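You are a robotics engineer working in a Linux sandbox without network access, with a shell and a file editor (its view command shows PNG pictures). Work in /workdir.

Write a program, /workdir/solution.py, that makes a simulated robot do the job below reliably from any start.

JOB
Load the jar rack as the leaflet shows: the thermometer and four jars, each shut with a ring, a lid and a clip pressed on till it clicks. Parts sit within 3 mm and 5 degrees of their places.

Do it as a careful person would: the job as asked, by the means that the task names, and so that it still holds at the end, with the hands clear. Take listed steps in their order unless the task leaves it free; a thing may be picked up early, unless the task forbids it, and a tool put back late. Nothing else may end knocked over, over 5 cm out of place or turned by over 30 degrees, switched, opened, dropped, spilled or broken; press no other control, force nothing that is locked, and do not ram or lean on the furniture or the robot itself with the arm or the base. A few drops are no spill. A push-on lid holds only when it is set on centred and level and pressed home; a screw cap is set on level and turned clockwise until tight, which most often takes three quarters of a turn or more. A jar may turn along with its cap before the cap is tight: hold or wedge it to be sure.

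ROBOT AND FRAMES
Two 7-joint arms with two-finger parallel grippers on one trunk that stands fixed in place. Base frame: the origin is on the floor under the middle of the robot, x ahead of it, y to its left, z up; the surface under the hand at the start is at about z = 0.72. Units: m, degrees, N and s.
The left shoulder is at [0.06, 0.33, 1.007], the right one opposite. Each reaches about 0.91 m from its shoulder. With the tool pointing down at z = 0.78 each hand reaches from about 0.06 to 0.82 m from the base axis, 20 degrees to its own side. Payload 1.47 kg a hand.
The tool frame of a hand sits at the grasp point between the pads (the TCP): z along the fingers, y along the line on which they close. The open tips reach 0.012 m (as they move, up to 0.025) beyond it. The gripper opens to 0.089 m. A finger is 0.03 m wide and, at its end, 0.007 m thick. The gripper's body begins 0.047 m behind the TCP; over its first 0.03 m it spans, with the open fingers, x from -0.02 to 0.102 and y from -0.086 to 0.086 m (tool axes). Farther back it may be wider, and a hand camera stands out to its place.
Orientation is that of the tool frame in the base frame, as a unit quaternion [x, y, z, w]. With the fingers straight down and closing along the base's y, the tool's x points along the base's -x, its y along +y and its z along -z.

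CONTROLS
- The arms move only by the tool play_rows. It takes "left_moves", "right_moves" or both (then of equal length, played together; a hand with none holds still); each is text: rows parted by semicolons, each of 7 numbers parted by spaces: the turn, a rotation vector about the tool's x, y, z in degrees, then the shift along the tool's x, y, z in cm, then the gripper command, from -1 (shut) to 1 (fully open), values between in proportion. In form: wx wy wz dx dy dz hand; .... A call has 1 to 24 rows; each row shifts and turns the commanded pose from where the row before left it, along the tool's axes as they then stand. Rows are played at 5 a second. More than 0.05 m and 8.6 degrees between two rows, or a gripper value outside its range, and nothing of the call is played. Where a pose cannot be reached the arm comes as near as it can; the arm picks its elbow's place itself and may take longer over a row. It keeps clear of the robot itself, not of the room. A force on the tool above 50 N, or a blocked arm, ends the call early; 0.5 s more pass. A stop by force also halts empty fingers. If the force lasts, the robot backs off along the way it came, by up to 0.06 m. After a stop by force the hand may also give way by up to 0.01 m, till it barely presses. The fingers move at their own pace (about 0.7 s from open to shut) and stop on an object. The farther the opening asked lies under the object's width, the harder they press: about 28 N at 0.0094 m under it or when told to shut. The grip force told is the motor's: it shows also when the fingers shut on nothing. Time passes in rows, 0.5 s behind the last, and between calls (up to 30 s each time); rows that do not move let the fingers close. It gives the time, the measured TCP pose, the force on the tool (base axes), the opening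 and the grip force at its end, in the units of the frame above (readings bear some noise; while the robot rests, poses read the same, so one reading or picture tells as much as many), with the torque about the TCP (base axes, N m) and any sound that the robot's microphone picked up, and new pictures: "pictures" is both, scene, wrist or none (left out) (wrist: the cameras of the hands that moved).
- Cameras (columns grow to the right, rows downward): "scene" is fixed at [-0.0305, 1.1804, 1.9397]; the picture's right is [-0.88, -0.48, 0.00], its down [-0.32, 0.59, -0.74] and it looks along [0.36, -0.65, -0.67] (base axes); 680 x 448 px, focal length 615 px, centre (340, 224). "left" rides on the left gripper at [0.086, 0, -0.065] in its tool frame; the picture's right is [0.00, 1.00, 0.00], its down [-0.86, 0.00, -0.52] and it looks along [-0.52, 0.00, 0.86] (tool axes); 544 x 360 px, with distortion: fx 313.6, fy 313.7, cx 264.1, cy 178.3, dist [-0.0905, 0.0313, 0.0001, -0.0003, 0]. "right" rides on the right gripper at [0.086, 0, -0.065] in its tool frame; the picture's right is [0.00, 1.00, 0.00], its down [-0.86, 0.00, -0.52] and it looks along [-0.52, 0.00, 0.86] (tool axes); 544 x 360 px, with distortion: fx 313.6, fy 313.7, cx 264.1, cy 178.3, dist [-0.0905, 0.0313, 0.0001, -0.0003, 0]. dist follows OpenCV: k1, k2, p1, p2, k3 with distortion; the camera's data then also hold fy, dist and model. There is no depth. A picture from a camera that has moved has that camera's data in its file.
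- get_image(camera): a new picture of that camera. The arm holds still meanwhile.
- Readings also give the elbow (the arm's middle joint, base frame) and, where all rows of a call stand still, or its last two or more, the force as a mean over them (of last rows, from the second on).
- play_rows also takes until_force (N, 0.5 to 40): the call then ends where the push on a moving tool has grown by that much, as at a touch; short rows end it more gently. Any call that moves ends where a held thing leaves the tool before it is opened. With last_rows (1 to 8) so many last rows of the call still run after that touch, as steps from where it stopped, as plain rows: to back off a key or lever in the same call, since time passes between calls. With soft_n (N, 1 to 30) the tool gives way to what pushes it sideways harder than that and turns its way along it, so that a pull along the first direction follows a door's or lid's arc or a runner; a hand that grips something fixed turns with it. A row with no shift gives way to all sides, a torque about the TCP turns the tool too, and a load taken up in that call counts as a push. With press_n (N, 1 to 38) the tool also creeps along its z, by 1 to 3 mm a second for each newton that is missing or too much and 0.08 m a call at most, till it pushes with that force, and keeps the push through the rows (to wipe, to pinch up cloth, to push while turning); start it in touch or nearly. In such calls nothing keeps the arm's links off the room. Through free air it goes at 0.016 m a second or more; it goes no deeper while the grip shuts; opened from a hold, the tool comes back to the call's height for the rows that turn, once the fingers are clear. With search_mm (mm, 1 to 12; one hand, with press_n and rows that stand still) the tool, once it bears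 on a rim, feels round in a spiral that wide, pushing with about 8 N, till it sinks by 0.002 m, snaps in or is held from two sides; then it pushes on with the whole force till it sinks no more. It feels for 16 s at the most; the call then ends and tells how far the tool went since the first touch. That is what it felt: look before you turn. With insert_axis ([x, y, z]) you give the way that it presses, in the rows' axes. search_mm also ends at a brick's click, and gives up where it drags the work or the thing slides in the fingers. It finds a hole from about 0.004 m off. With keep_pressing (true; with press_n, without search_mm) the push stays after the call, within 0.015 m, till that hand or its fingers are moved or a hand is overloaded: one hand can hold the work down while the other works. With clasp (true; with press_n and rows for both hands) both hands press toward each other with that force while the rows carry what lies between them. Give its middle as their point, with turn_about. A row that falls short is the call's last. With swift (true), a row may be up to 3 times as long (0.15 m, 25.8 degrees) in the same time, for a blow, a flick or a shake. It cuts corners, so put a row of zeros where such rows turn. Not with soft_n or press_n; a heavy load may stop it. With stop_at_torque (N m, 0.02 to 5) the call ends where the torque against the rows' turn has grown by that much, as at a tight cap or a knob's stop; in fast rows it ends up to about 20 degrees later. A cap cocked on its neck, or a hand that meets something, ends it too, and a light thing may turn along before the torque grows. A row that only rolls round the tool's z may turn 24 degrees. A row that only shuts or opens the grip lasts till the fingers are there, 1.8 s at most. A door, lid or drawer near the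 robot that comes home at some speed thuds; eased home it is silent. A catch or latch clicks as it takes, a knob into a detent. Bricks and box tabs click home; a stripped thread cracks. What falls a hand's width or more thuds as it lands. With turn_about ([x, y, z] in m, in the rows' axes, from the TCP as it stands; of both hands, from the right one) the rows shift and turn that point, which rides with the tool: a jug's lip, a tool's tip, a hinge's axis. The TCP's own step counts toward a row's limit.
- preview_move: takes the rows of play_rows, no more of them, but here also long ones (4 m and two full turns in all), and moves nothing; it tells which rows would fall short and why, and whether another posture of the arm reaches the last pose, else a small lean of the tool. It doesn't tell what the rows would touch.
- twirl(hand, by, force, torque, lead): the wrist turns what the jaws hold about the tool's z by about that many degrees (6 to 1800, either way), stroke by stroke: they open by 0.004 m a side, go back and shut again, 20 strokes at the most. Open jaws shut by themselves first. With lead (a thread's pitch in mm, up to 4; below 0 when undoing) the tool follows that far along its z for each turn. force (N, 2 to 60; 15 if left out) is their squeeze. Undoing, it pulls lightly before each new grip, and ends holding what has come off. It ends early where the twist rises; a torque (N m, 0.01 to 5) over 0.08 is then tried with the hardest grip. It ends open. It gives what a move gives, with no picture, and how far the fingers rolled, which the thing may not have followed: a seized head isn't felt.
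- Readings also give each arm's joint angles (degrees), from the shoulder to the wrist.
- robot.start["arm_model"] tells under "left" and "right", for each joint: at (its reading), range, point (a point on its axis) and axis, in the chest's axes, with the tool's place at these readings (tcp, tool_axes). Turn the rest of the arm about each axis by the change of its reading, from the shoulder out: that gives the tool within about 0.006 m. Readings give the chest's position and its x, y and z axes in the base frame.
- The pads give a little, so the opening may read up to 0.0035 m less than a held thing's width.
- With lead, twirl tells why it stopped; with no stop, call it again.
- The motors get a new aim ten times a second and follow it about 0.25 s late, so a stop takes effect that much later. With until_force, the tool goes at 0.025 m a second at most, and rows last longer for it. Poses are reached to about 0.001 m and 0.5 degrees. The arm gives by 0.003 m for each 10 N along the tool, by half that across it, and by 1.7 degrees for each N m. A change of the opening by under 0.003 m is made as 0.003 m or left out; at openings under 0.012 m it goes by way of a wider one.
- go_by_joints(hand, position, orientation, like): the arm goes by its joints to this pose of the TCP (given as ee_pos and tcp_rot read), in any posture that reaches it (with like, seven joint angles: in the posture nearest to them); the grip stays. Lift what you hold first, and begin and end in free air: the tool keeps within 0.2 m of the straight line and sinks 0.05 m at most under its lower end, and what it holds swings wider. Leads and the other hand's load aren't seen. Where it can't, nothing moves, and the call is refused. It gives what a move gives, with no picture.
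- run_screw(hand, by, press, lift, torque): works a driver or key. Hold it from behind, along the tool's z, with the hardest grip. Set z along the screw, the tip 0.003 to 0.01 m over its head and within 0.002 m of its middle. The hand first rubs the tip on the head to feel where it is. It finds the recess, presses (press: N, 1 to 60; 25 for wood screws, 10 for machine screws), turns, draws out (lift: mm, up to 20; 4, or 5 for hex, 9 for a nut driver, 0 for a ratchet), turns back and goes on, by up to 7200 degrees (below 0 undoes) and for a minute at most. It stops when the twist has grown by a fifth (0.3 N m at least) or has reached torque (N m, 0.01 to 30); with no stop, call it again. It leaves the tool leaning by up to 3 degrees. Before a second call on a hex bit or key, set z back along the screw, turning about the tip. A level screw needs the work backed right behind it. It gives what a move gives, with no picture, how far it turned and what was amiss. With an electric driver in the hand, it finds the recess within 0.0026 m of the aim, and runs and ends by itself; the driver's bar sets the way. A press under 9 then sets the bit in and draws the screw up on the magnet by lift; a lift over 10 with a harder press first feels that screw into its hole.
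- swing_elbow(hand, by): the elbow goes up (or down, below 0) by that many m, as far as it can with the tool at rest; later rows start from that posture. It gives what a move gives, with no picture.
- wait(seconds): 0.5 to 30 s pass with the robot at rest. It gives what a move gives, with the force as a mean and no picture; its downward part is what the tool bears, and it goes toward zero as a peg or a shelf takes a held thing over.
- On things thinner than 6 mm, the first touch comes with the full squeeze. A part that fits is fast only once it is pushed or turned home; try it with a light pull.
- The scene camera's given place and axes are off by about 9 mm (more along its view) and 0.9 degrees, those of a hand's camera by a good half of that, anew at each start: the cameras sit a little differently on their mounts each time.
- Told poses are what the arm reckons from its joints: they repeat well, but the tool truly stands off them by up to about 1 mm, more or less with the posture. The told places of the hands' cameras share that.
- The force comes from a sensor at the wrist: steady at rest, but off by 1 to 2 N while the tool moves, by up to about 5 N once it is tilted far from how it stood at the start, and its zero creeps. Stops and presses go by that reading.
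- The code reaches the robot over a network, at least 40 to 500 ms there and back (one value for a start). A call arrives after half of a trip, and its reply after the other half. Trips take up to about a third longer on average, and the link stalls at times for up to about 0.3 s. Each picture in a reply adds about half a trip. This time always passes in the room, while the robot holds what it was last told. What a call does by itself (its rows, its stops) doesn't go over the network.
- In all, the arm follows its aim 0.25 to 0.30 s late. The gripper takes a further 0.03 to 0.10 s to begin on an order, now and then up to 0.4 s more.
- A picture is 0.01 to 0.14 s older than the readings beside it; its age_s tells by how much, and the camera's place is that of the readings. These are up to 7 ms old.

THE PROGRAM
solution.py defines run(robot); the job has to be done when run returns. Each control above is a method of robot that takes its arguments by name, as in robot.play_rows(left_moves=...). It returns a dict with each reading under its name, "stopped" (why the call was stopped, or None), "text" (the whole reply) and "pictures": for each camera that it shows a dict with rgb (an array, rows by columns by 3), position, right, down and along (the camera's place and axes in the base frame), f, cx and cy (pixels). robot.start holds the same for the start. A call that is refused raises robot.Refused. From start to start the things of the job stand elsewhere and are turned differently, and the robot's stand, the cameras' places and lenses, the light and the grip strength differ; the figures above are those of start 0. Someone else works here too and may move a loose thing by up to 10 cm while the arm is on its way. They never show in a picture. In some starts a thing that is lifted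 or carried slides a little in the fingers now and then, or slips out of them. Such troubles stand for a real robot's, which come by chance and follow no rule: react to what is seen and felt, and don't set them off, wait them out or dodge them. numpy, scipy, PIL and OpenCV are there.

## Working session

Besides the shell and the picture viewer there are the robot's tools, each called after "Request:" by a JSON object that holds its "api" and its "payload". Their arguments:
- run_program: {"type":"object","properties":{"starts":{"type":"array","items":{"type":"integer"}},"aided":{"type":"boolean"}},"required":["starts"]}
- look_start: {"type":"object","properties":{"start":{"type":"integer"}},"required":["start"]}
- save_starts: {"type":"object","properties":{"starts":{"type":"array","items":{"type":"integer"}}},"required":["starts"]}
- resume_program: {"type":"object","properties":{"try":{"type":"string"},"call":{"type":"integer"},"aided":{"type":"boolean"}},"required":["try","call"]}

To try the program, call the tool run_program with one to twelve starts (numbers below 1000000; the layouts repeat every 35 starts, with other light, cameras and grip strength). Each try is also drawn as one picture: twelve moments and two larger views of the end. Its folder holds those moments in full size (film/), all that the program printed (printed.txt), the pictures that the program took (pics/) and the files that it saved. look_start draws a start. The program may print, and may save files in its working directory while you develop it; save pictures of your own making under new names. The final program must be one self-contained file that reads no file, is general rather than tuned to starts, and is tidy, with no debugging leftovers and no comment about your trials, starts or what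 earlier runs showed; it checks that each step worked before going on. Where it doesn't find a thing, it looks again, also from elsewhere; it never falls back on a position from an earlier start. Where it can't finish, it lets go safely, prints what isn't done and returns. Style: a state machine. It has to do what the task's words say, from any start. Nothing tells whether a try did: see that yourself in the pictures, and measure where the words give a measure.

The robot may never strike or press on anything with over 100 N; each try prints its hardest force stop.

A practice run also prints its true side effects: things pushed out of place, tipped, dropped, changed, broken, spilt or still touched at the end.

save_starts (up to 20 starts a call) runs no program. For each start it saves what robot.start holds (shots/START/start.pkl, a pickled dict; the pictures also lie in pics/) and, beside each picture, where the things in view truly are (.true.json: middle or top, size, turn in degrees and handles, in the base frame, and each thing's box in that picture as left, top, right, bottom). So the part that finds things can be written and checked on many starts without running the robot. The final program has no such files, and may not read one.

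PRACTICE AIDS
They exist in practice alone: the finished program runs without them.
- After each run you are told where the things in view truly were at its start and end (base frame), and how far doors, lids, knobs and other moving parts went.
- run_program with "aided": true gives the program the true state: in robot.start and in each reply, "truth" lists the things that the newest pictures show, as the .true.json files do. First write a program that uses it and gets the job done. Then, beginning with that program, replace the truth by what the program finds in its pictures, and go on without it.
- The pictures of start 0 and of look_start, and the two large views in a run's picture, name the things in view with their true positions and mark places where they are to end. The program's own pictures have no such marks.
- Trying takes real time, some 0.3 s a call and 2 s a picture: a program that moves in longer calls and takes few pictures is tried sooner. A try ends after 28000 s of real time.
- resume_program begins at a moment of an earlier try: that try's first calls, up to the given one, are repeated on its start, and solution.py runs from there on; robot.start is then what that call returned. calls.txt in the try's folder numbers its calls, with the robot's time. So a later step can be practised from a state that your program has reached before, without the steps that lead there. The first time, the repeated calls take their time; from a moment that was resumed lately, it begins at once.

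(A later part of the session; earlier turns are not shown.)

Request:
{"api": "run_program", "payload": {"starts": [42,36,43,35,47,59], "aided": true}}

```text
start 42: the program ran to its end; ended at 939 s after 463 calls; force stops 0; side effects: none; picture: runs/021_start42/film.png
truly, at the start (base frame, m): jar rack middle [0.748, -0.057, 0.751], turned -87.0 degrees; cherry jar middle [0.682, -0.451, 0.769], turned 44.0 degrees; rubber sealing ring middle [0.763, -0.425, 0.74], turned 90.0 degrees; glass jar lid middle [0.723, 0.122, 0.737], turned 90.0 degrees; cherry jar middle [0.683, -0.288, 0.769], turned -45.0 degrees; rubber sealing ring middle [0.763, -0.362, 0.74], turned 90.0 degrees; glass jar lid middle [0.723, 0.207, 0.737], turned 90.0 degrees; cherry jar middle [0.593, -0.415, 0.769], turned 90.0 degrees; rubber sealing ring middle [0.763, -0.299, 0.74], turned 90.0 degrees; glass jar lid middle [0.633, 0.122, 0.737], turned 90.0 degrees; cherry jar middle [0.554, -0.332, 0.769], turned 113.0 degrees; rubber sealing ring middle [0.763, -0.236, 0.74], turned 90.0 degrees; glass jar lid middle [0.542, 0.269, 0.736], turned 3.0 degrees; preserving thermometer middle [0.608, -0.24, 0.798], turned 90.0 degrees; spring clip middle [0.819, 0.28, 0.732], turned -90.0 degrees; spring clip middle [0.653, 0.202, 0.735], turned 77.0 degrees
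truly, at the end (base frame, m): jar rack middle [0.749, -0.057, 0.751], turned -87.0 degrees; cherry jar middle [0.793, -0.098, 0.769], turned 80.0 degrees; rubber sealing ring middle [0.792, -0.098, 0.8], turned 137.0 degrees; glass jar lid middle [0.704, -0.016, 0.81], turned 76.0 degrees; cherry jar middle [0.707, -0.103, 0.769], turned -10.0 degrees; rubber sealing ring middle [0.708, -0.103, 0.8], turned -177.0 degrees; glass jar lid middle [0.788, -0.011, 0.81], turned -2.0 degrees; cherry jar middle [0.788, -0.012, 0.769], turned -120.0 degrees; rubber sealing ring middle [0.704, -0.017, 0.8], turned 63.0 degrees; glass jar lid middle [0.793, -0.098, 0.81], turned 76.0 degrees; cherry jar middle [0.704, -0.016, 0.769], turned 134.0 degrees; rubber sealing ring middle [0.789, -0.012, 0.8], turned 168.0 degrees; glass jar lid middle [0.708, -0.103, 0.81], turned 132.0 degrees; preserving thermometer middle [0.748, -0.057, 0.798], turned 93.0 degrees; spring clip middle [0.704, -0.016, 0.81], turned 93.0 degrees; spring clip middle [0.707, -0.103, 0.81], turned 94.0 degrees
Trouble: the jar slipped out of the fingers.
Trouble: the lid does not lie as it should.
The rack is loaded.

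start 36: the program ran to its end; ended at 1156 s after 510 calls; force stops 0; side effects: none; picture: runs/021_start36/film.png
truly, at the start (base frame, m): jar rack middle [0.603, 0.063, 0.751], turned -7.0 degrees; cherry jar middle [0.622, 0.415, 0.769], turned -90.0 degrees; rubber sealing ring middle [0.537, 0.425, 0.74], turned -90.0 degrees; glass jar lid middle [0.575, -0.123, 0.737], turned -89.0 degrees; cherry jar middle [0.622, 0.33, 0.769], turned -90.0 degrees; rubber sealing ring middle [0.537, 0.362, 0.74], turned -90.0 degrees; glass jar lid middle [0.502, -0.185, 0.737], turned -62.0 degrees; cherry jar middle [0.732, 0.453, 0.769], turned -142.0 degrees; rubber sealing ring middle [0.537, 0.299, 0.74], turned -90.0 degrees; glass jar lid middle [0.735, -0.119, 0.737], turned 106.0 degrees; cherry jar middle [0.815, 0.33, 0.746], turned -76.0 degrees; rubber sealing ring middle [0.537, 0.236, 0.74], turned -90.0 degrees; glass jar lid middle [0.766, -0.264, 0.734], turned -8.0 degrees; preserving thermometer middle [0.692, 0.24, 0.798], turned -90.0 degrees; spring clip middle [0.489, -0.27, 0.733], turned -36.0 degrees; spring clip middle [0.6, -0.295, 0.753], turned -89.0 degrees
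truly, at the end (base frame, m): jar rack middle [0.603, 0.063, 0.751], turned -7.0 degrees; cherry jar middle [0.566, 0.111, 0.769], turned 144.0 degrees; rubber sealing ring middle [0.65, 0.101, 0.8], turned -174.0 degrees; glass jar lid middle [0.649, 0.102, 0.81], turned 42.0 degrees; cherry jar middle [0.649, 0.102, 0.769], turned -171.0 degrees; rubber sealing ring middle [0.557, 0.027, 0.8], turned 175.0 degrees; glass jar lid middle [0.566, 0.112, 0.81], turned 70.0 degrees; cherry jar middle [0.64, 0.016, 0.769], turned 180.0 degrees; rubber sealing ring middle [0.64, 0.017, 0.8], turned 173.0 degrees; glass jar lid middle [0.639, 0.017, 0.81], turned 110.0 degrees; cherry jar middle [0.556, 0.027, 0.769], turned 28.0 degrees; rubber sealing ring middle [0.566, 0.111, 0.8], turned 177.0 degrees; glass jar lid middle [0.557, 0.027, 0.81], turned -88.0 degrees; preserving thermometer middle [0.603, 0.064, 0.798], turned -157.0 degrees; spring clip middle [0.64, 0.016, 0.81], turned 82.0 degrees; spring clip middle [0.566, 0.111, 0.81], turned -97.0 degrees
Trouble: the clip keeps shifting in the fingers.
Trouble: the clip slipped out of the fingers.
Trouble: the thermometer does not lie as it should.
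The rack is loaded.

start 43: the program ran to its end; ended at 887 s after 387 calls; force stops 4, the hardest at 70 N; side effects: none; picture: runs/021_start43/film.png
truly, at the start (base frame, m): jar rack middle [0.645, 0.074, 0.751], turned -94.0 degrees; cherry jar middle [0.633, 0.439, 0.769], turned -173.0 degrees; rubber sealing ring middle [0.537, 0.425, 0.74], turned -90.0 degrees; glass jar lid middle [0.577, -0.122, 0.737], turned -90.0 degrees; cherry jar middle [0.626, 0.298, 0.769], turned -136.0 degrees; rubber sealing ring middle [0.537, 0.362, 0.74], turned -90.0 degrees; glass jar lid middle [0.577, -0.207, 0.737], turned -90.0 degrees; cherry jar middle [0.722, 0.437, 0.769], turned -36.0 degrees; rubber sealing ring middle [0.537, 0.299, 0.74], turned -90.0 degrees; glass jar lid middle [0.667, -0.122, 0.737], turned -90.0 degrees; cherry jar middle [0.812, 0.319, 0.745], turned -79.0 degrees; rubber sealing ring middle [0.537, 0.236, 0.74], turned -90.0 degrees; glass jar lid middle [0.658, -0.198, 0.737], turned 5.0 degrees; preserving thermometer middle [0.692, 0.24, 0.798], turned -90.0 degrees; spring clip middle [0.481, -0.29, 0.731], turned -41.0 degrees; spring clip middle [0.764, -0.158, 0.741], turned -178.0 degrees
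truly, at the end (base frame, m): jar rack middle [0.645, 0.074, 0.751], turned -94.0 degrees; cherry jar middle [0.686, 0.028, 0.769], turned 153.0 degrees; glass jar lid middle [0.686, 0.029, 0.81], turned -62.0 degrees; cherry jar middle [0.605, 0.119, 0.769], turned -152.0 degrees; rubber sealing ring middle [0.6, 0.035, 0.8], turned -61.0 degrees; glass jar lid middle [0.58, -0.207, 0.737], turned -84.0 degrees; cherry jar middle [0.691, 0.114, 0.769], turned 50.0 degrees; rubber sealing ring middle [0.692, 0.115, 0.8], turned 152.0 degrees; glass jar lid middle [0.688, -0.176, 0.737], turned -91.0 degrees; cherry jar middle [0.599, 0.034, 0.769], turned 18.0 degrees; rubber sealing ring middle [0.605, 0.12, 0.8], turned 155.0 degrees; glass jar lid middle [0.66, -0.196, 0.745], turned 0.0 degrees; preserving thermometer middle [0.692, 0.24, 0.798], turned -90.0 degrees; spring clip middle [0.48, -0.29, 0.731], turned -41.0 degrees; spring clip middle [0.764, -0.158, 0.741], turned -179.0 degrees; spring clip middle [0.577, -0.346, 0.735], turned 154.0 degrees
Trouble: the jar is not where it was.
Trouble: the right arm can't get there: it found no way there; nothing moved.
Trouble: a move was stopped in row 13 (right hand): the force on the tool passed its limit at 60 N (the readings are from after the stop); the commanded pose is now the measured one.
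Trouble: the right arm can't get there: it found no way there; nothing moved.
Trouble: a move was stopped in row 14 (right hand): the force on the tool passed its limit at 70 N (the readings are from after the stop); the commanded pose is now the measured one.
Trouble: the right arm can't get there: it found no way there; nothing moved.
Trouble: a move was stopped in row 14 (right hand): the force on the tool passed its limit at 70 N (the readings are from after the stop); the commanded pose is now the measured one.
Trouble: the right arm can't get there: it found no way there; nothing moved.
Trouble: a move was stopped in row 14 (right hand): the force on the tool passed its limit at 60 N (the readings are from after the stop); the commanded pose is now the measured one.
Not done: lid, clip, thermometer.

start 35: the program ran to its end; ended at 1056 s after 479 calls; force stops 0; side effects: none; picture: runs/021_start35/film.png
truly, at the start (base frame, m): jar rack middle [0.65, -0.006, 0.751], turned -94.0 degrees; cherry jar middle [0.623, 0.398, 0.769], turned -139.0 degrees; rubber sealing ring middle [0.537, 0.375, 0.74], turned -90.0 degrees; glass jar lid middle [0.577, -0.172, 0.737], turned -90.0 degrees; cherry jar middle [0.622, 0.28, 0.769], turned -90.0 degrees; rubber sealing ring middle [0.537, 0.312, 0.74], turned -90.0 degrees; glass jar lid middle [0.577, -0.257, 0.737], turned -90.0 degrees; cherry jar middle [0.707, 0.337, 0.769], turned 170.0 degrees; rubber sealing ring middle [0.537, 0.249, 0.74], turned -90.0 degrees; glass jar lid middle [0.667, -0.172, 0.737], turned -90.0 degrees; cherry jar middle [0.707, 0.254, 0.769], turned -111.0 degrees; rubber sealing ring middle [0.537, 0.186, 0.74], turned -90.0 degrees; glass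 jar lid middle [0.667, -0.257, 0.737], turned -90.0 degrees; preserving thermometer middle [0.692, 0.19, 0.798], turned -90.0 degrees; spring clip middle [0.513, -0.31, 0.735], turned -145.0 degrees; spring clip middle [0.759, -0.351, 0.733], turned 88.0 degrees
truly, at the end (base frame, m): jar rack middle [0.65, -0.006, 0.751], turned -94.0 degrees; cherry jar middle [0.604, -0.045, 0.769], turned 169.0 degrees; rubber sealing ring middle [0.604, -0.045, 0.8], turned 101.0 degrees; glass jar lid middle [0.696, 0.032, 0.81], turned -71.0 degrees; cherry jar middle [0.689, -0.053, 0.769], turned 10.0 degrees; rubber sealing ring middle [0.696, 0.033, 0.8], turned 23.0 degrees; glass jar lid middle [0.605, -0.046, 0.81], turned -22.0 degrees; cherry jar middle [0.696, 0.032, 0.769], turned 153.0 degrees; rubber sealing ring middle [0.612, 0.039, 0.8], turned 165.0 degrees; glass jar lid middle [0.689, -0.052, 0.81], turned -80.0 degrees; cherry jar middle [0.611, 0.039, 0.769], turned 137.0 degrees; rubber sealing ring middle [0.689, -0.052, 0.8], turned -40.0 degrees; glass jar lid middle [0.612, 0.039, 0.81], turned -33.0 degrees; preserving thermometer middle [0.65, -0.005, 0.798], turned -112.0 degrees; spring clip middle [0.689, -0.053, 0.81], turned 85.0 degrees; spring clip middle [0.604, -0.045, 0.81], turned 86.0 degrees
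Trouble: the ring is not to be seen in the fingers.
Trouble: the thermometer does not lie as it should.
The rack is loaded.

start 47: the program ran to its end; ended at 1390 s after 436 calls; force stops 0; side effects: none; picture: runs/021_start47/film.png
truly, at the start (base frame, m): jar rack middle [0.617, 0.003, 0.751], turned -83.0 degrees; cherry jar middle [0.624, 0.345, 0.769], turned 32.0 degrees; rubber sealing ring middle [0.537, 0.375, 0.74], turned -90.0 degrees; glass jar lid middle [0.577, -0.172, 0.737], turned -90.0 degrees; cherry jar middle [0.628, 0.231, 0.769], turned 94.0 degrees; rubber sealing ring middle [0.537, 0.312, 0.74], turned -90.0 degrees; glass jar lid middle [0.539, -0.278, 0.737], turned 87.0 degrees; cherry jar middle [0.728, 0.366, 0.769], turned -148.0 degrees; rubber sealing ring middle [0.537, 0.249, 0.74], turned -90.0 degrees; glass jar lid middle [0.683, -0.169, 0.737], turned 133.0 degrees; cherry jar middle [0.815, 0.255, 0.746], turned -99.0 degrees; rubber sealing ring middle [0.537, 0.186, 0.74], turned -90.0 degrees; glass jar lid middle [0.633, -0.26, 0.737], turned 170.0 degrees; preserving thermometer middle [0.692, 0.19, 0.798], turned -90.0 degrees; spring clip middle [0.485, -0.319, 0.733], turned -95.0 degrees; spring clip middle [0.598, -0.345, 0.753], turned -90.0 degrees
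truly, at the end (base frame, m): jar rack middle [0.617, 0.003, 0.751], turned -83.0 degrees; cherry jar middle [0.664, -0.035, 0.769], turned -9.0 degrees; rubber sealing ring middle [0.537, 0.375, 0.74], turned -90.0 degrees; glass jar lid middle [0.577, -0.172, 0.737], turned -90.0 degrees; cherry jar middle [0.569, 0.039, 0.769], turned -50.0 degrees; rubber sealing ring middle [0.537, 0.312, 0.74], turned -90.0 degrees; glass jar lid middle [0.539, -0.278, 0.737], turned 87.0 degrees; cherry jar middle [0.655, 0.05, 0.769], turned 84.0 degrees; rubber sealing ring middle [0.537, 0.249, 0.74], turned -90.0 degrees; glass jar lid middle [0.683, -0.169, 0.737], turned 133.0 degrees; cherry jar middle [0.581, -0.046, 0.769], turned -70.0 degrees; rubber sealing ring middle [0.531, 0.189, 0.74], turned -95.0 degrees; glass jar lid middle [0.633, -0.26, 0.737], turned 170.0 degrees; preserving thermometer middle [0.692, 0.19, 0.798], turned -90.0 degrees; spring clip middle [0.485, -0.319, 0.733], turned -95.0 degrees; spring clip middle [0.598, -0.345, 0.753], turned -90.0 degrees
Trouble: the jar is not where it was.
Trouble: the jar is not where it was.
Trouble: the jar is not where it was.
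Trouble: the jar is not where it was.
Trouble: the jar does not lie as it should.
Trouble: the rack is not where it was.
Trouble: the rack is not where it was.
Trouble: the rack is not where it was.
Trouble: the ring is not to be seen in the fingers.
Not done: ring, lid, clip, thermometer.

start 59: the program ran to its end; ended at 942 s after 424 calls; force stops 0; side effects: none; picture: runs/021_start59/film.png
truly, at the start (base frame, m): jar rack middle [0.697, -0.064, 0.751], turned 94.0 degrees; cherry jar middle [0.671, -0.418, 0.769], turned 90.0 degrees; rubber sealing ring middle [0.756, -0.428, 0.74], turned 90.0 degrees; glass jar lid middle [0.723, 0.122, 0.737], turned 90.0 degrees; cherry jar middle [0.661, -0.315, 0.769], turned 18.0 degrees; rubber sealing ring middle [0.756, -0.365, 0.74], turned 90.0 degrees; glass jar lid middle [0.723, 0.207, 0.737], turned 90.0 degrees; cherry jar middle [0.578, -0.447, 0.769], turned 159.0 degrees; rubber sealing ring middle [0.756, -0.302, 0.74], turned 90.0 degrees; glass jar lid middle [0.584, 0.114, 0.737], turned 55.0 degrees; cherry jar middle [0.545, -0.354, 0.769], turned -46.0 degrees; rubber sealing ring middle [0.756, -0.239, 0.74], turned 90.0 degrees; glass jar lid middle [0.542, 0.201, 0.736], turned 7.0 degrees; preserving thermometer middle [0.601, -0.243, 0.798], turned 90.0 degrees; spring clip middle [0.789, 0.248, 0.735], turned -144.0 degrees; spring clip middle [0.765, 0.359, 0.732], turned -82.0 degrees
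truly, at the end (base frame, m): jar rack middle [0.697, -0.064, 0.751], turned 94.0 degrees; cherry jar middle [0.659, -0.11, 0.769], turned -108.0 degrees; glass jar lid middle [0.658, -0.11, 0.81], turned 65.0 degrees; cherry jar middle [0.737, -0.018, 0.769], turned 40.0 degrees; glass jar lid middle [0.651, -0.025, 0.81], turned 72.0 degrees; cherry jar middle [0.742, -0.105, 0.769], turned -168.0 degrees; glass jar lid middle [0.737, -0.018, 0.81], turned 7.0 degrees; cherry jar middle [0.652, -0.025, 0.769], turned -117.0 degrees; glass jar lid middle [0.742, -0.105, 0.81], turned 178.0 degrees; preserving thermometer middle [0.601, -0.243, 0.798], turned 90.0 degrees; spring clip middle [0.789, 0.248, 0.735], turned -144.0 degrees; spring clip middle [0.765, 0.359, 0.732], turned -82.0 degrees; spring clip middle [0.742, -0.105, 0.81], turned 94.0 degrees; spring clip middle [0.737, -0.018, 0.81], turned 94.0 degrees
Trouble: the jar slipped out of the fingers.
Trouble: the clip is not where it was.
Trouble: the clip is not where it was.
Trouble: the clip is not where it was.
Trouble: the clip is not where it was.
Trouble: a move was stopped in row 11 (left hand): the arm was blocked (hand on something outside); the commanded pose is now the measured one.
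Trouble: a move was stopped in row 2 (left hand): the arm was blocked; the commanded pose is now the measured one.
Trouble: a move was stopped in row 2 (left hand): the arm was blocked; the commanded pose is now the measured one.
Trouble: a move was stopped in row 2 (left hand): the arm was blocked; the commanded pose is now the measured one.
Not done: clip, thermometer.
```

View /workdir/runs/021_start36/film.png

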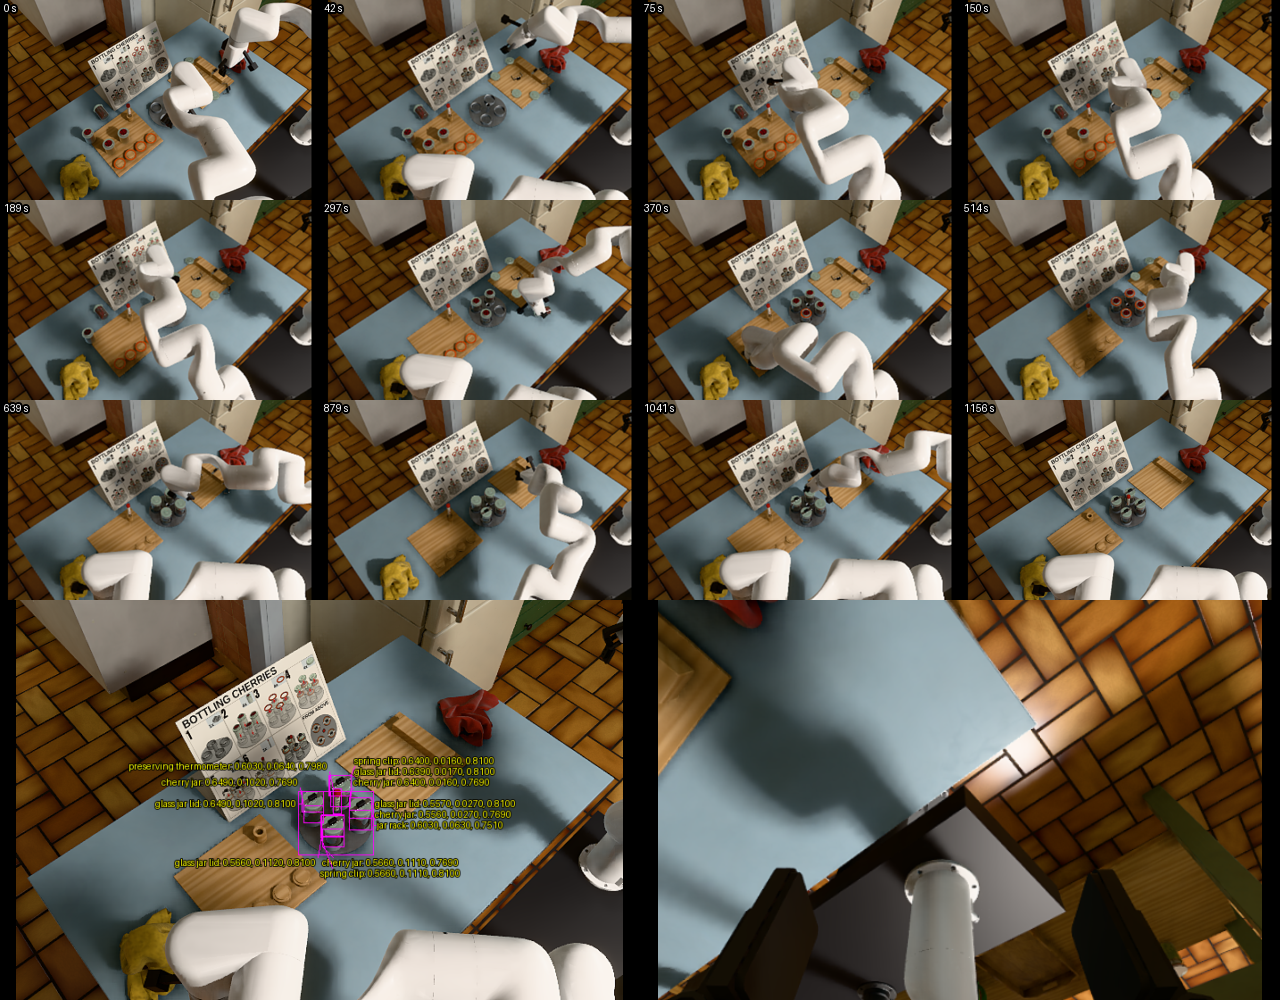

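```bash
cd /workdir && cp -r src /tmp/src_021; dev/lg 021_start43 0 1000 'find_parts|INSPECT|rack' | awk '/MOVE lid/{p=1} p' | head -64 | cut -c1-170
```

```text
 MOVE lid 0.46 (576.7 -121.9 737.0) t0.0 ERR [-0.3 0.1 0.] t0 y-90.0 left hold 0 8>8 seat 0 [684.9 28.8 809.7] t0 held [-11.6 0. 17.3] cost 2.4
GRASP #241
 #243 look left [31 48 15 73 -14 52 1]
 lid 0.49 (577.3 -122.5 737.0) t0.0 ERR [0.3 -0.5 -0.] t0 y-90.0
 #246 [583.4 -127.9 756.9] F [-0.1 0.4 -0.2] gap 74.1/74.00 0.00N
 left 0.5
 #247 [583.5 -128. 756.] F [-0.2 0.4 0.] gap 54.1/44.50 22.70N
CARRY #248
 #250 look left [22 44 7 67 -8 62 12]
 lid 0.48 (681.0 30.2 879.2) t0.8 ERR [0. 0.2 -0.8] t1 y-61.0
 lid 0.47 (681.1 30.0 879.3) t0.8 ERR [0.1 0. -0.7] t1 y-61.0
 load [-11.5 -0.1 17.2] change [0.1 -0.1 -0.] [0.2 0.1 0.]
 jar 0.57 (685.1 28.5 769.0) t0.0 ERR [0.1 -0.5 -0.] t0 y153.0
 ring 0.56 (686.3 28.3 800.5) t0.0 ERR [1.3 0.3 0.5] t0 y-26.0
PUT #250
 #251 [693.7 26.5 898.5] F [0. 0.6 -0.6] gap 54.1/44.50 22.60N
 #252 [693.6 26.3 832.6] F [0.1 0.4 0.5] gap 53.6/44.50 27.50N !touch
 left 3.7 touch
VERIFY #255
 #256 look left [21 46 8 64 -7 63 11]
 lid 0.45 (685.9 28.9 809.7) t0.0 ERR [-0.1 -0.1 -0.3] t0 y-62.0
 lid 0.45 (685.2 29.1 808.4) t1.4 ERR [-0.8 0.1 -1.6] t0 y-62.0
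 MOVE lid 0.47 (657.8 -197.9 737.0) t0.0 ERR [-0.2 0.1 -0.] t0 y5.0 right hold 0 8>8 seat 3 [605. 119.6 809.7] t0 held [-11.6 0. 17.3] cost 2.4
GRASP #256
 #260 swing_elbow 0.031457956852826596 [664.5 -194.9 824.9] F [0.2 1. 0.] gap 88.9/0.00 0.00N
 #261 look right [174 -34 -159 98 -17 42 13]
 lid 0.68 (657.8 -198.1 737.0) t0.0 ERR [-0.2 -0.1 0.] t0 y5.0
 #264 [667. -197.4 756.6] F [0.2 0.9 -0.4] gap 66.8/67.00 0.10N
 left 0.5
 #265 [666.8 -197. 756.6] F [0.2 0.8 -0.1] gap 53.6/44.50 22.90N
CARRY #266
 #267 [617.7 65.5 884.6] F [0.2 1. -0.5] gap 53.6/44.50 23.10N right hand out of reach, approached as far as the arm can: row 10 (row 10: joint 1 at its
 #268 swing_elbow 0.08545082707917384 [618.2 65.1 884.4] F [0.1 0.8 -0.8] gap 53.6/0.00 23.00N
 #269 [618.2 63.6 892.3] F [0.4 0.6 -0.8] gap 53.6/44.50 23.00N right hand out of reach, approached as far as the arm can: row 1 (row 1: joint 1 at its en
 REFUSED go_by_joints it found no way there; nothing moved
 TROUBLE the right arm can't get there: it found no way there; nothing moved
RECOVER #270
 #271 [650. -209.3 758.9] F [-0.7 1.2 2.5] gap 53.3/44.50 22.10N !the force on the tool passed
 TROUBLE a move was !the force on the tool passed its limit at 60 N (the readings are from after the stop); the commanded pose is now the measured one
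RECOVER #271
 #273 swing_elbow 0.14929061849070768 [667.3 -197. 824.7] F [0.2 0.7 -1.] gap 53.3/0.00 27.70N
 #274 look right [175 -35 -160 98 -17 43 13]
 #275 [666.6 -197.5 824.4] F [0.3 0.9 -0.9] gap 53.3/44.50 27.30N
 #276 [666.6 -197.5 767.9] F [0.2 0.9 -0.1] gap 53.3/44.50 27.40N !touch
 left 12.1 touch
 #281 swing_elbow 0.05805750475208371 [631.9 -154.2 896.] F [0.3 1. -0.2] gap 88.4/0.00 0.10N
 #282 look right [166 -34 -140 90 -22 64 -90]
 #284 look right [166 -49 -137 69 -33 73 27]
 #286 swing_elbow 0.04797593167826175 [687.7 -160.8 843.6] F [0.3 1.3 -0.3] gap 88.4/0.00 0.10N
 #287 look right [173 -47 -147 76 -25 63 -62]
 #289 look right [165 -52 -136 74 -37 67 61]
 refit lid 0.58 (688.0 -176.4 737.0) t0.0 ERR [0. -0.4 -0.] t0 y-91.0
 MOVE lid 0.43 (576.8 -207.0 737.0) t0.0 ERR [-0.2 0. -0.] t0 y-90.0 right hold 0 8>8 seat 3 [605. 119.6 809.7] t0 held [-11.6 0. 17.3] cost 2.4
GRASP #289
 #291 swing_elbow 0.036694997982886335 [584.7 -204.7 825.6] F [0.3 0.7 -0.4] gap 88.4/0.00 0.00N
 #292 look right [165 -22 -151 119 -17 34 7]
 lid 0.65 (576.7 -207.0 737.0) t0.0 ERR [-0.3 0. -0.] t0 y-90.0
 #295 [586. -203.1 756.6] F [0.1 0.9 -0.3] gap 74.4/74.00 0.00N
 left 0.4
 #296 [585.7 -203.2 756.2] F [0. 0.8 -0.3] gap 54.1/44.50 23.80N
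CARRY #297
 #298 [605.5 74.6 888.8] F [0.1 0.9 -1.] gap 54.1/44.50 23.50N right hand out of reach, approached as far as the arm can: row 11 (row 11: joint 1 at its
 #299 swing_elbow 0.07665082707917392 [605.9 74.5 889.2] F [0.1 0.8 -0.8] gap 54.1/0.00 23.20N
 #300 [607.1 72.5 898.8] F [0.4 0.7 -0.9] gap 54.1/44.50 23.80N right hand out of reach, approached as far as the arm can: row 1 (row 1: joint 1 at its en
```

```bash
cd /workdir && wc -l src/* && cat src/a_base.py src/b_arm.py
```

```text
  109 src/a_base.py
  140 src/b_arm.py
  293 src/c_view.py
  162 src/d_kinds.py
  343 src/e_find.py
  268 src/f_plan.py
  500 src/g_job.py
 1815 total
"""Loads the jar rack as its leaflet shows: jars, rings, lids, clips, thermometer.

The hand cameras find the parts by fitting edge models, a height map keeps the
hands clear of everything else, and a state machine takes one part at a time to
its seat and checks it there. Units are metres, radians and newtons.
"""
from dataclasses import dataclass
from functools import cache, cached_property, partial
from itertools import product

import cv2
import numpy as np
from scipy import ndimage
from scipy.linalg import block_diag
from scipy.spatial.transform import Rotation

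X, Y, Z = np.eye(3)
DEG = np.pi / 180


def dot(a, b):
    return np.einsum("...i,...i", a, b)


def unit(v):
    return v / np.maximum(np.sqrt(dot(v, v)), 1e-12)[..., None]


def turn(axis, angle):
    """Rotation matrices about an axis; the angle may be an array."""
    vectors = np.asarray(angle, float)[..., None] * axis
    return Rotation.from_rotvec(vectors.reshape(-1, 3)).as_matrix().reshape(vectors.shape + (3,))


def rotvec(rot):
    return Rotation.from_matrix(rot.reshape(-1, 3, 3)).as_rotvec().reshape(rot.shape[:-1])


def wrapped(angle):
    return (angle + np.pi) % (2 * np.pi) - np.pi


def spin_of(rot):
    """The part of a rotation that is about z."""
    return np.arctan2(rot[..., 1, 0] - rot[..., 0, 1], rot[..., 0, 0] + rot[..., 1, 1])


def aligning(a, b):
    """The least rotation that takes direction a to direction b."""
    axis = np.cross(a, b)
    return turn(unit(axis), np.arctan2(np.linalg.norm(axis), a @ b))


def pose(rot, pos):
    """Homogeneous transforms from (stacks of) rotations and positions."""
    rot, pos = np.asarray(rot, float), np.asarray(pos, float)
    out = np.zeros(np.broadcast_shapes(rot.shape[:-2], pos.shape[:-1]) + (4, 4))
    out[..., :3, :3], out[..., :3, 3], out[..., 3, 3] = rot, pos, 1
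    return out


def apply(frame, points):
    return points @ np.swapaxes(frame[..., :3, :3], -1, -2) + frame[..., None, :3, 3]


def shifted(frame, by):
    out = frame.copy()
    out[..., :3, 3] += by
    return out


def place_of(frame):
    return frame[..., :3, 3]


def tilt_of(frame):
    return np.arccos(np.clip(frame[..., 2, 2], -1, 1))


def angle_between(a, b):
    return np.linalg.norm(rotvec(a[:3, :3].T @ b[:3, :3]))


def apart(a, b):
    """Horizontal distance between points."""
    return np.linalg.norm(np.asarray(a)[..., :2] - np.asarray(b)[..., :2], axis=-1)


def grid(*axes):
    return np.stack(np.meshgrid(*axes, indexing="ij"), -1).reshape(-1, len(axes))


def around(reach, step):
    count = round(reach / step)
    return np.arange(-count, count + 1) * step


def spaced(low, high, step):
    return np.linspace(low, high, 1 + int(np.ceil((high - low) / step)))


def motion(step):
    """Transforms from rows of a shift and a rotation vector."""
    return pose(turn(step[..., 3:], 1.0), step[..., :3])


class Trouble(Exception):
    """A step did not work out; the state machine looks again and goes on."""


# ---------------------------------------------------------------- the arms

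FULL_GAP = 0.0889
CAMERA_MOUNT = pose(Rotation.from_matrix(np.array(
    [[0, 1, 0], [-0.8552, 0, -0.5183], [-0.5183, 0, 0.8552]]).T).as_matrix(), [0.086, 0, -0.065])
WRIST = pose(np.eye(3), [0, 0, -0.25])
FINGERS_DOWN = np.diag([1.0, -1.0, -1.0])


def tip_depth(gap):
    """How far the finger tips reach beyond the TCP; they swing on 55 mm links."""
    return np.sqrt(0.055 ** 2 - (0.0355 - (FULL_GAP - gap) / 2) ** 2) - 0.030


class Arm:
    """One arm: its kinematics, and the pose and opening that it was last told."""

    def __init__(self, robot, side):
        self.robot, self.side, self.reading = robot, side, robot.start
        model = robot.start["arm_model"][side]
        origin, chest = np.array(robot.start["chest position"]), np.array(robot.start["chest axes"])
        self.at, self.limits = np.radians(model["at"]), np.radians(model["range"])
        self.points = origin + np.array(model["point"]) @ chest
        self.axes = unit(np.array(model["axis"]) @ chest)
        self.tool = pose(Rotation.from_matrix((np.array(model["tool_axes"]) @ chest).T).as_matrix(),
                         origin + np.array(model["tcp"]) @ chest)
        self.skews = np.cross(np.eye(3)[None], self.axes[:, None])
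        self.shoulder = self.points[0]
        self.outward = np.sign(self.shoulder[1])
        self.aim = self.measured
        self.gap, self.clicks = FULL_GAP, 0

    def read(self, name):
        return np.array(self.reading[f"{self.side}_{name}"])

    @property
    def measured(self):
        return pose(Rotation.from_quat(self.read("tcp_rot")).as_matrix(), self.read("ee_pos"))

    @property
    def joints(self):
        return np.radians(self.read("joint angles"))

    def forward(self, q):
        """Tool poses, joint places and joint axes for rows of joint angles."""
        change = q - self.at
        rot, shift = np.tile(np.eye(3), (len(q), 1, 1)), np.zeros((len(q), 3))
        points, axes = [], []
        for i, skew in enumerate(self.skews):
            points.append(rot @ self.points[i] + shift)
            axes.append(rot @ self.axes[i])
            angle = change[:, i, None, None]
            rot = rot @ (np.eye(3) + np.sin(angle) * skew + (1 - np.cos(angle)) * (skew @ skew))
            shift = points[-1] - rot @ self.points[i]
        return pose(rot, shift) @ self.tool, np.stack(points, 1), np.stack(axes, 1)

    def solve(self, tools):
        """Elbow-up joint angles for tool poses, and how much each strains the arm (inf: no way)."""
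        way = place_of(tools @ WRIST) - self.shoulder
        q = np.tile([0, 0.4, 0, 1.8, 0, 0.9, 0], (len(tools), 1))
        q[:, 0] = np.arctan2(way[:, 1], way[:, 0]) * self.axes[0, 2]
        now, _, axes = self.forward(q)
        q[:, 6] = spin_of(np.linalg.inv(now) @ tools) * np.sign(dot(axes[:, 6], now[:, :3, 2]))
        for pull in np.geomspace(0.05, 0.001, 18):
            now, points, axes = self.forward(q)
            error = np.c_[place_of(tools) - place_of(now),
                          0.3 * rotvec(tools[:, :3, :3] @ np.swapaxes(now[:, :3, :3], 1, 2))]
            slope = np.concatenate([np.cross(axes, place_of(now)[:, None] - points), 0.3 * axes], 2)
            rest = pull ** 2 * np.array([0, 0, 1, 0, 0.15, 0, 0])
            normal = slope @ np.swapaxes(slope, 1, 2) + np.diag(rest + 2e-4)
            step = np.linalg.solve(normal, slope @ error[..., None] - (rest * q)[..., None])[..., 0]
            q += step * np.minimum(1, 0.5 / np.maximum(np.abs(step).max(1, keepdims=True), 1e-9))
            q[:, 3] = np.maximum(q[:, 3], 35 * DEG)
        q[:, 6] = wrapped(q[:, 6])
        room = np.minimum(q - self.limits[:, 0], self.limits[:, 1] - q).min(1)
        stretch = np.linalg.norm(points[:, 4] - self.shoulder, axis=1)
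        strain = (np.clip((stretch - 0.60) / 0.03, 0, None) ** 2 + np.clip(1 - room / 0.6, 0, None) ** 2
                  + 0.5 * q[:, 2] ** 2 + 0.3 * q[:, 4] ** 2 + np.clip(1 - np.abs(q[:, 5]) / 0.35, 0, None))
        good = (np.linalg.norm(error, axis=1) < 0.001) & (room > 12 * DEG) & (stretch < 0.640)
        return q, np.where(good, strain, np.inf)

    def route(self, goal):
        """Poses on the way to a goal. The wrist goes straight, and the tool turns about the vertical whichever
        way round the joints allow, so that what is upright at both ends stays upright between them."""
        turns = self.forward(np.linspace(self.joints, self.solve(goal[None])[0][0], 30))[0][:, :3, :3]
        swept = rotvec(turns[1:] @ np.swapaxes(turns[:-1], 1, 2))[:, 2].sum()
        change = goal[:3, :3] @ self.aim[:3, :3].T
        spin = swept + wrapped(spin_of(change) - swept)
        lean = rotvec(turn(Z, -spin) @ change)
        count = max(np.hypot(spin, np.linalg.norm(lean)) / (7.5 * DEG), np.linalg.norm(place_of(goal - self.aim)) / 0.03)
        share = np.linspace(0, 1, int(count) + 2)
        wrists = np.linspace(place_of(self.aim @ WRIST), place_of(goal @ WRIST), len(share))
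        return pose(turn(Z, share * spin) @ turn(lean, share) @ self.aim[:3, :3], wrists) @ np.linalg.inv(WRIST)

    def play(self, goals=(), gap=None, step=0.04, rest=0, **options):
        """Takes the tool through the poses in straight lines. Returns why it stopped, or None."""
        self.gap = self.gap if gap is None else gap
        grip = np.clip(2 * self.gap / FULL_GAP - 1, -1, 1)
        path = [self.aim]
        for goal in goals:
            first = path[-1]
            shift, twist = place_of(goal) - place_of(first), rotvec(first[:3, :3].T @ goal[:3, :3])
            count = int(np.ceil(max(np.linalg.norm(shift) / step, np.linalg.norm(twist) / (8 * DEG), 1e-6)))
            path += [pose(first[:3, :3] @ turn(twist, part), place_of(first) + part * shift)
                     for part in np.arange(1, count + 1) / count]
        path += [path[-1]] * (rest if goals else max(rest, 1))
        for first in range(0, len(path) - 1, 24):
            part = path[first:first + 25]
            rows = [np.linalg.inv(a) @ b for a, b in zip(part, part[1:])]
            text = ";".join(" ".join(f"{v:.4f}" for v in [*rotvec(row[:3, :3]) / DEG, *100 * place_of(row), grip])
                            for row in rows)
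            self.reading = self.robot.play_rows(**{self.side + "_moves": text}, pictures="none", **options)
            self.clicks += "snap" in self.reading["text"]
            if self.reading["stopped"]:
                self.aim = self.measured
                return self.reading["stopped"]
            self.aim = part[-1]
        return None

    def jump(self, tool, like):
        """Goes to a pose by the joints, in the posture nearest to the given one."""
        try:
            self.reading = self.robot.go_by_joints(
                hand=self.side, position=place_of(tool).tolist(), like=np.degrees(like).tolist(),
                orientation=Rotation.from_matrix(tool[:3, :3]).as_quat().tolist())
        except self.robot.Refused as refusal:
            raise Trouble(f"the {self.side} arm can't get there: {refusal}") from None
        self.aim = self.measured if self.reading["stopped"] else tool
        if self.reading["stopped"]:
            raise Trouble(f"the {self.side} arm was stopped: {self.reading['stopped']}")


def tool_for_view(eye, target, heading):
    """Tool poses that put the hand camera at eye, facing target, its picture's top toward heading."""
    along = unit(target - eye)
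    right = turn(Z, heading) @ -Y
    right = unit(right - along * np.sum(right * along, -1, keepdims=True))
    return pose(np.stack([right, np.cross(along, right), along], -1), eye) @ np.linalg.inv(CAMERA_MOUNT)
```

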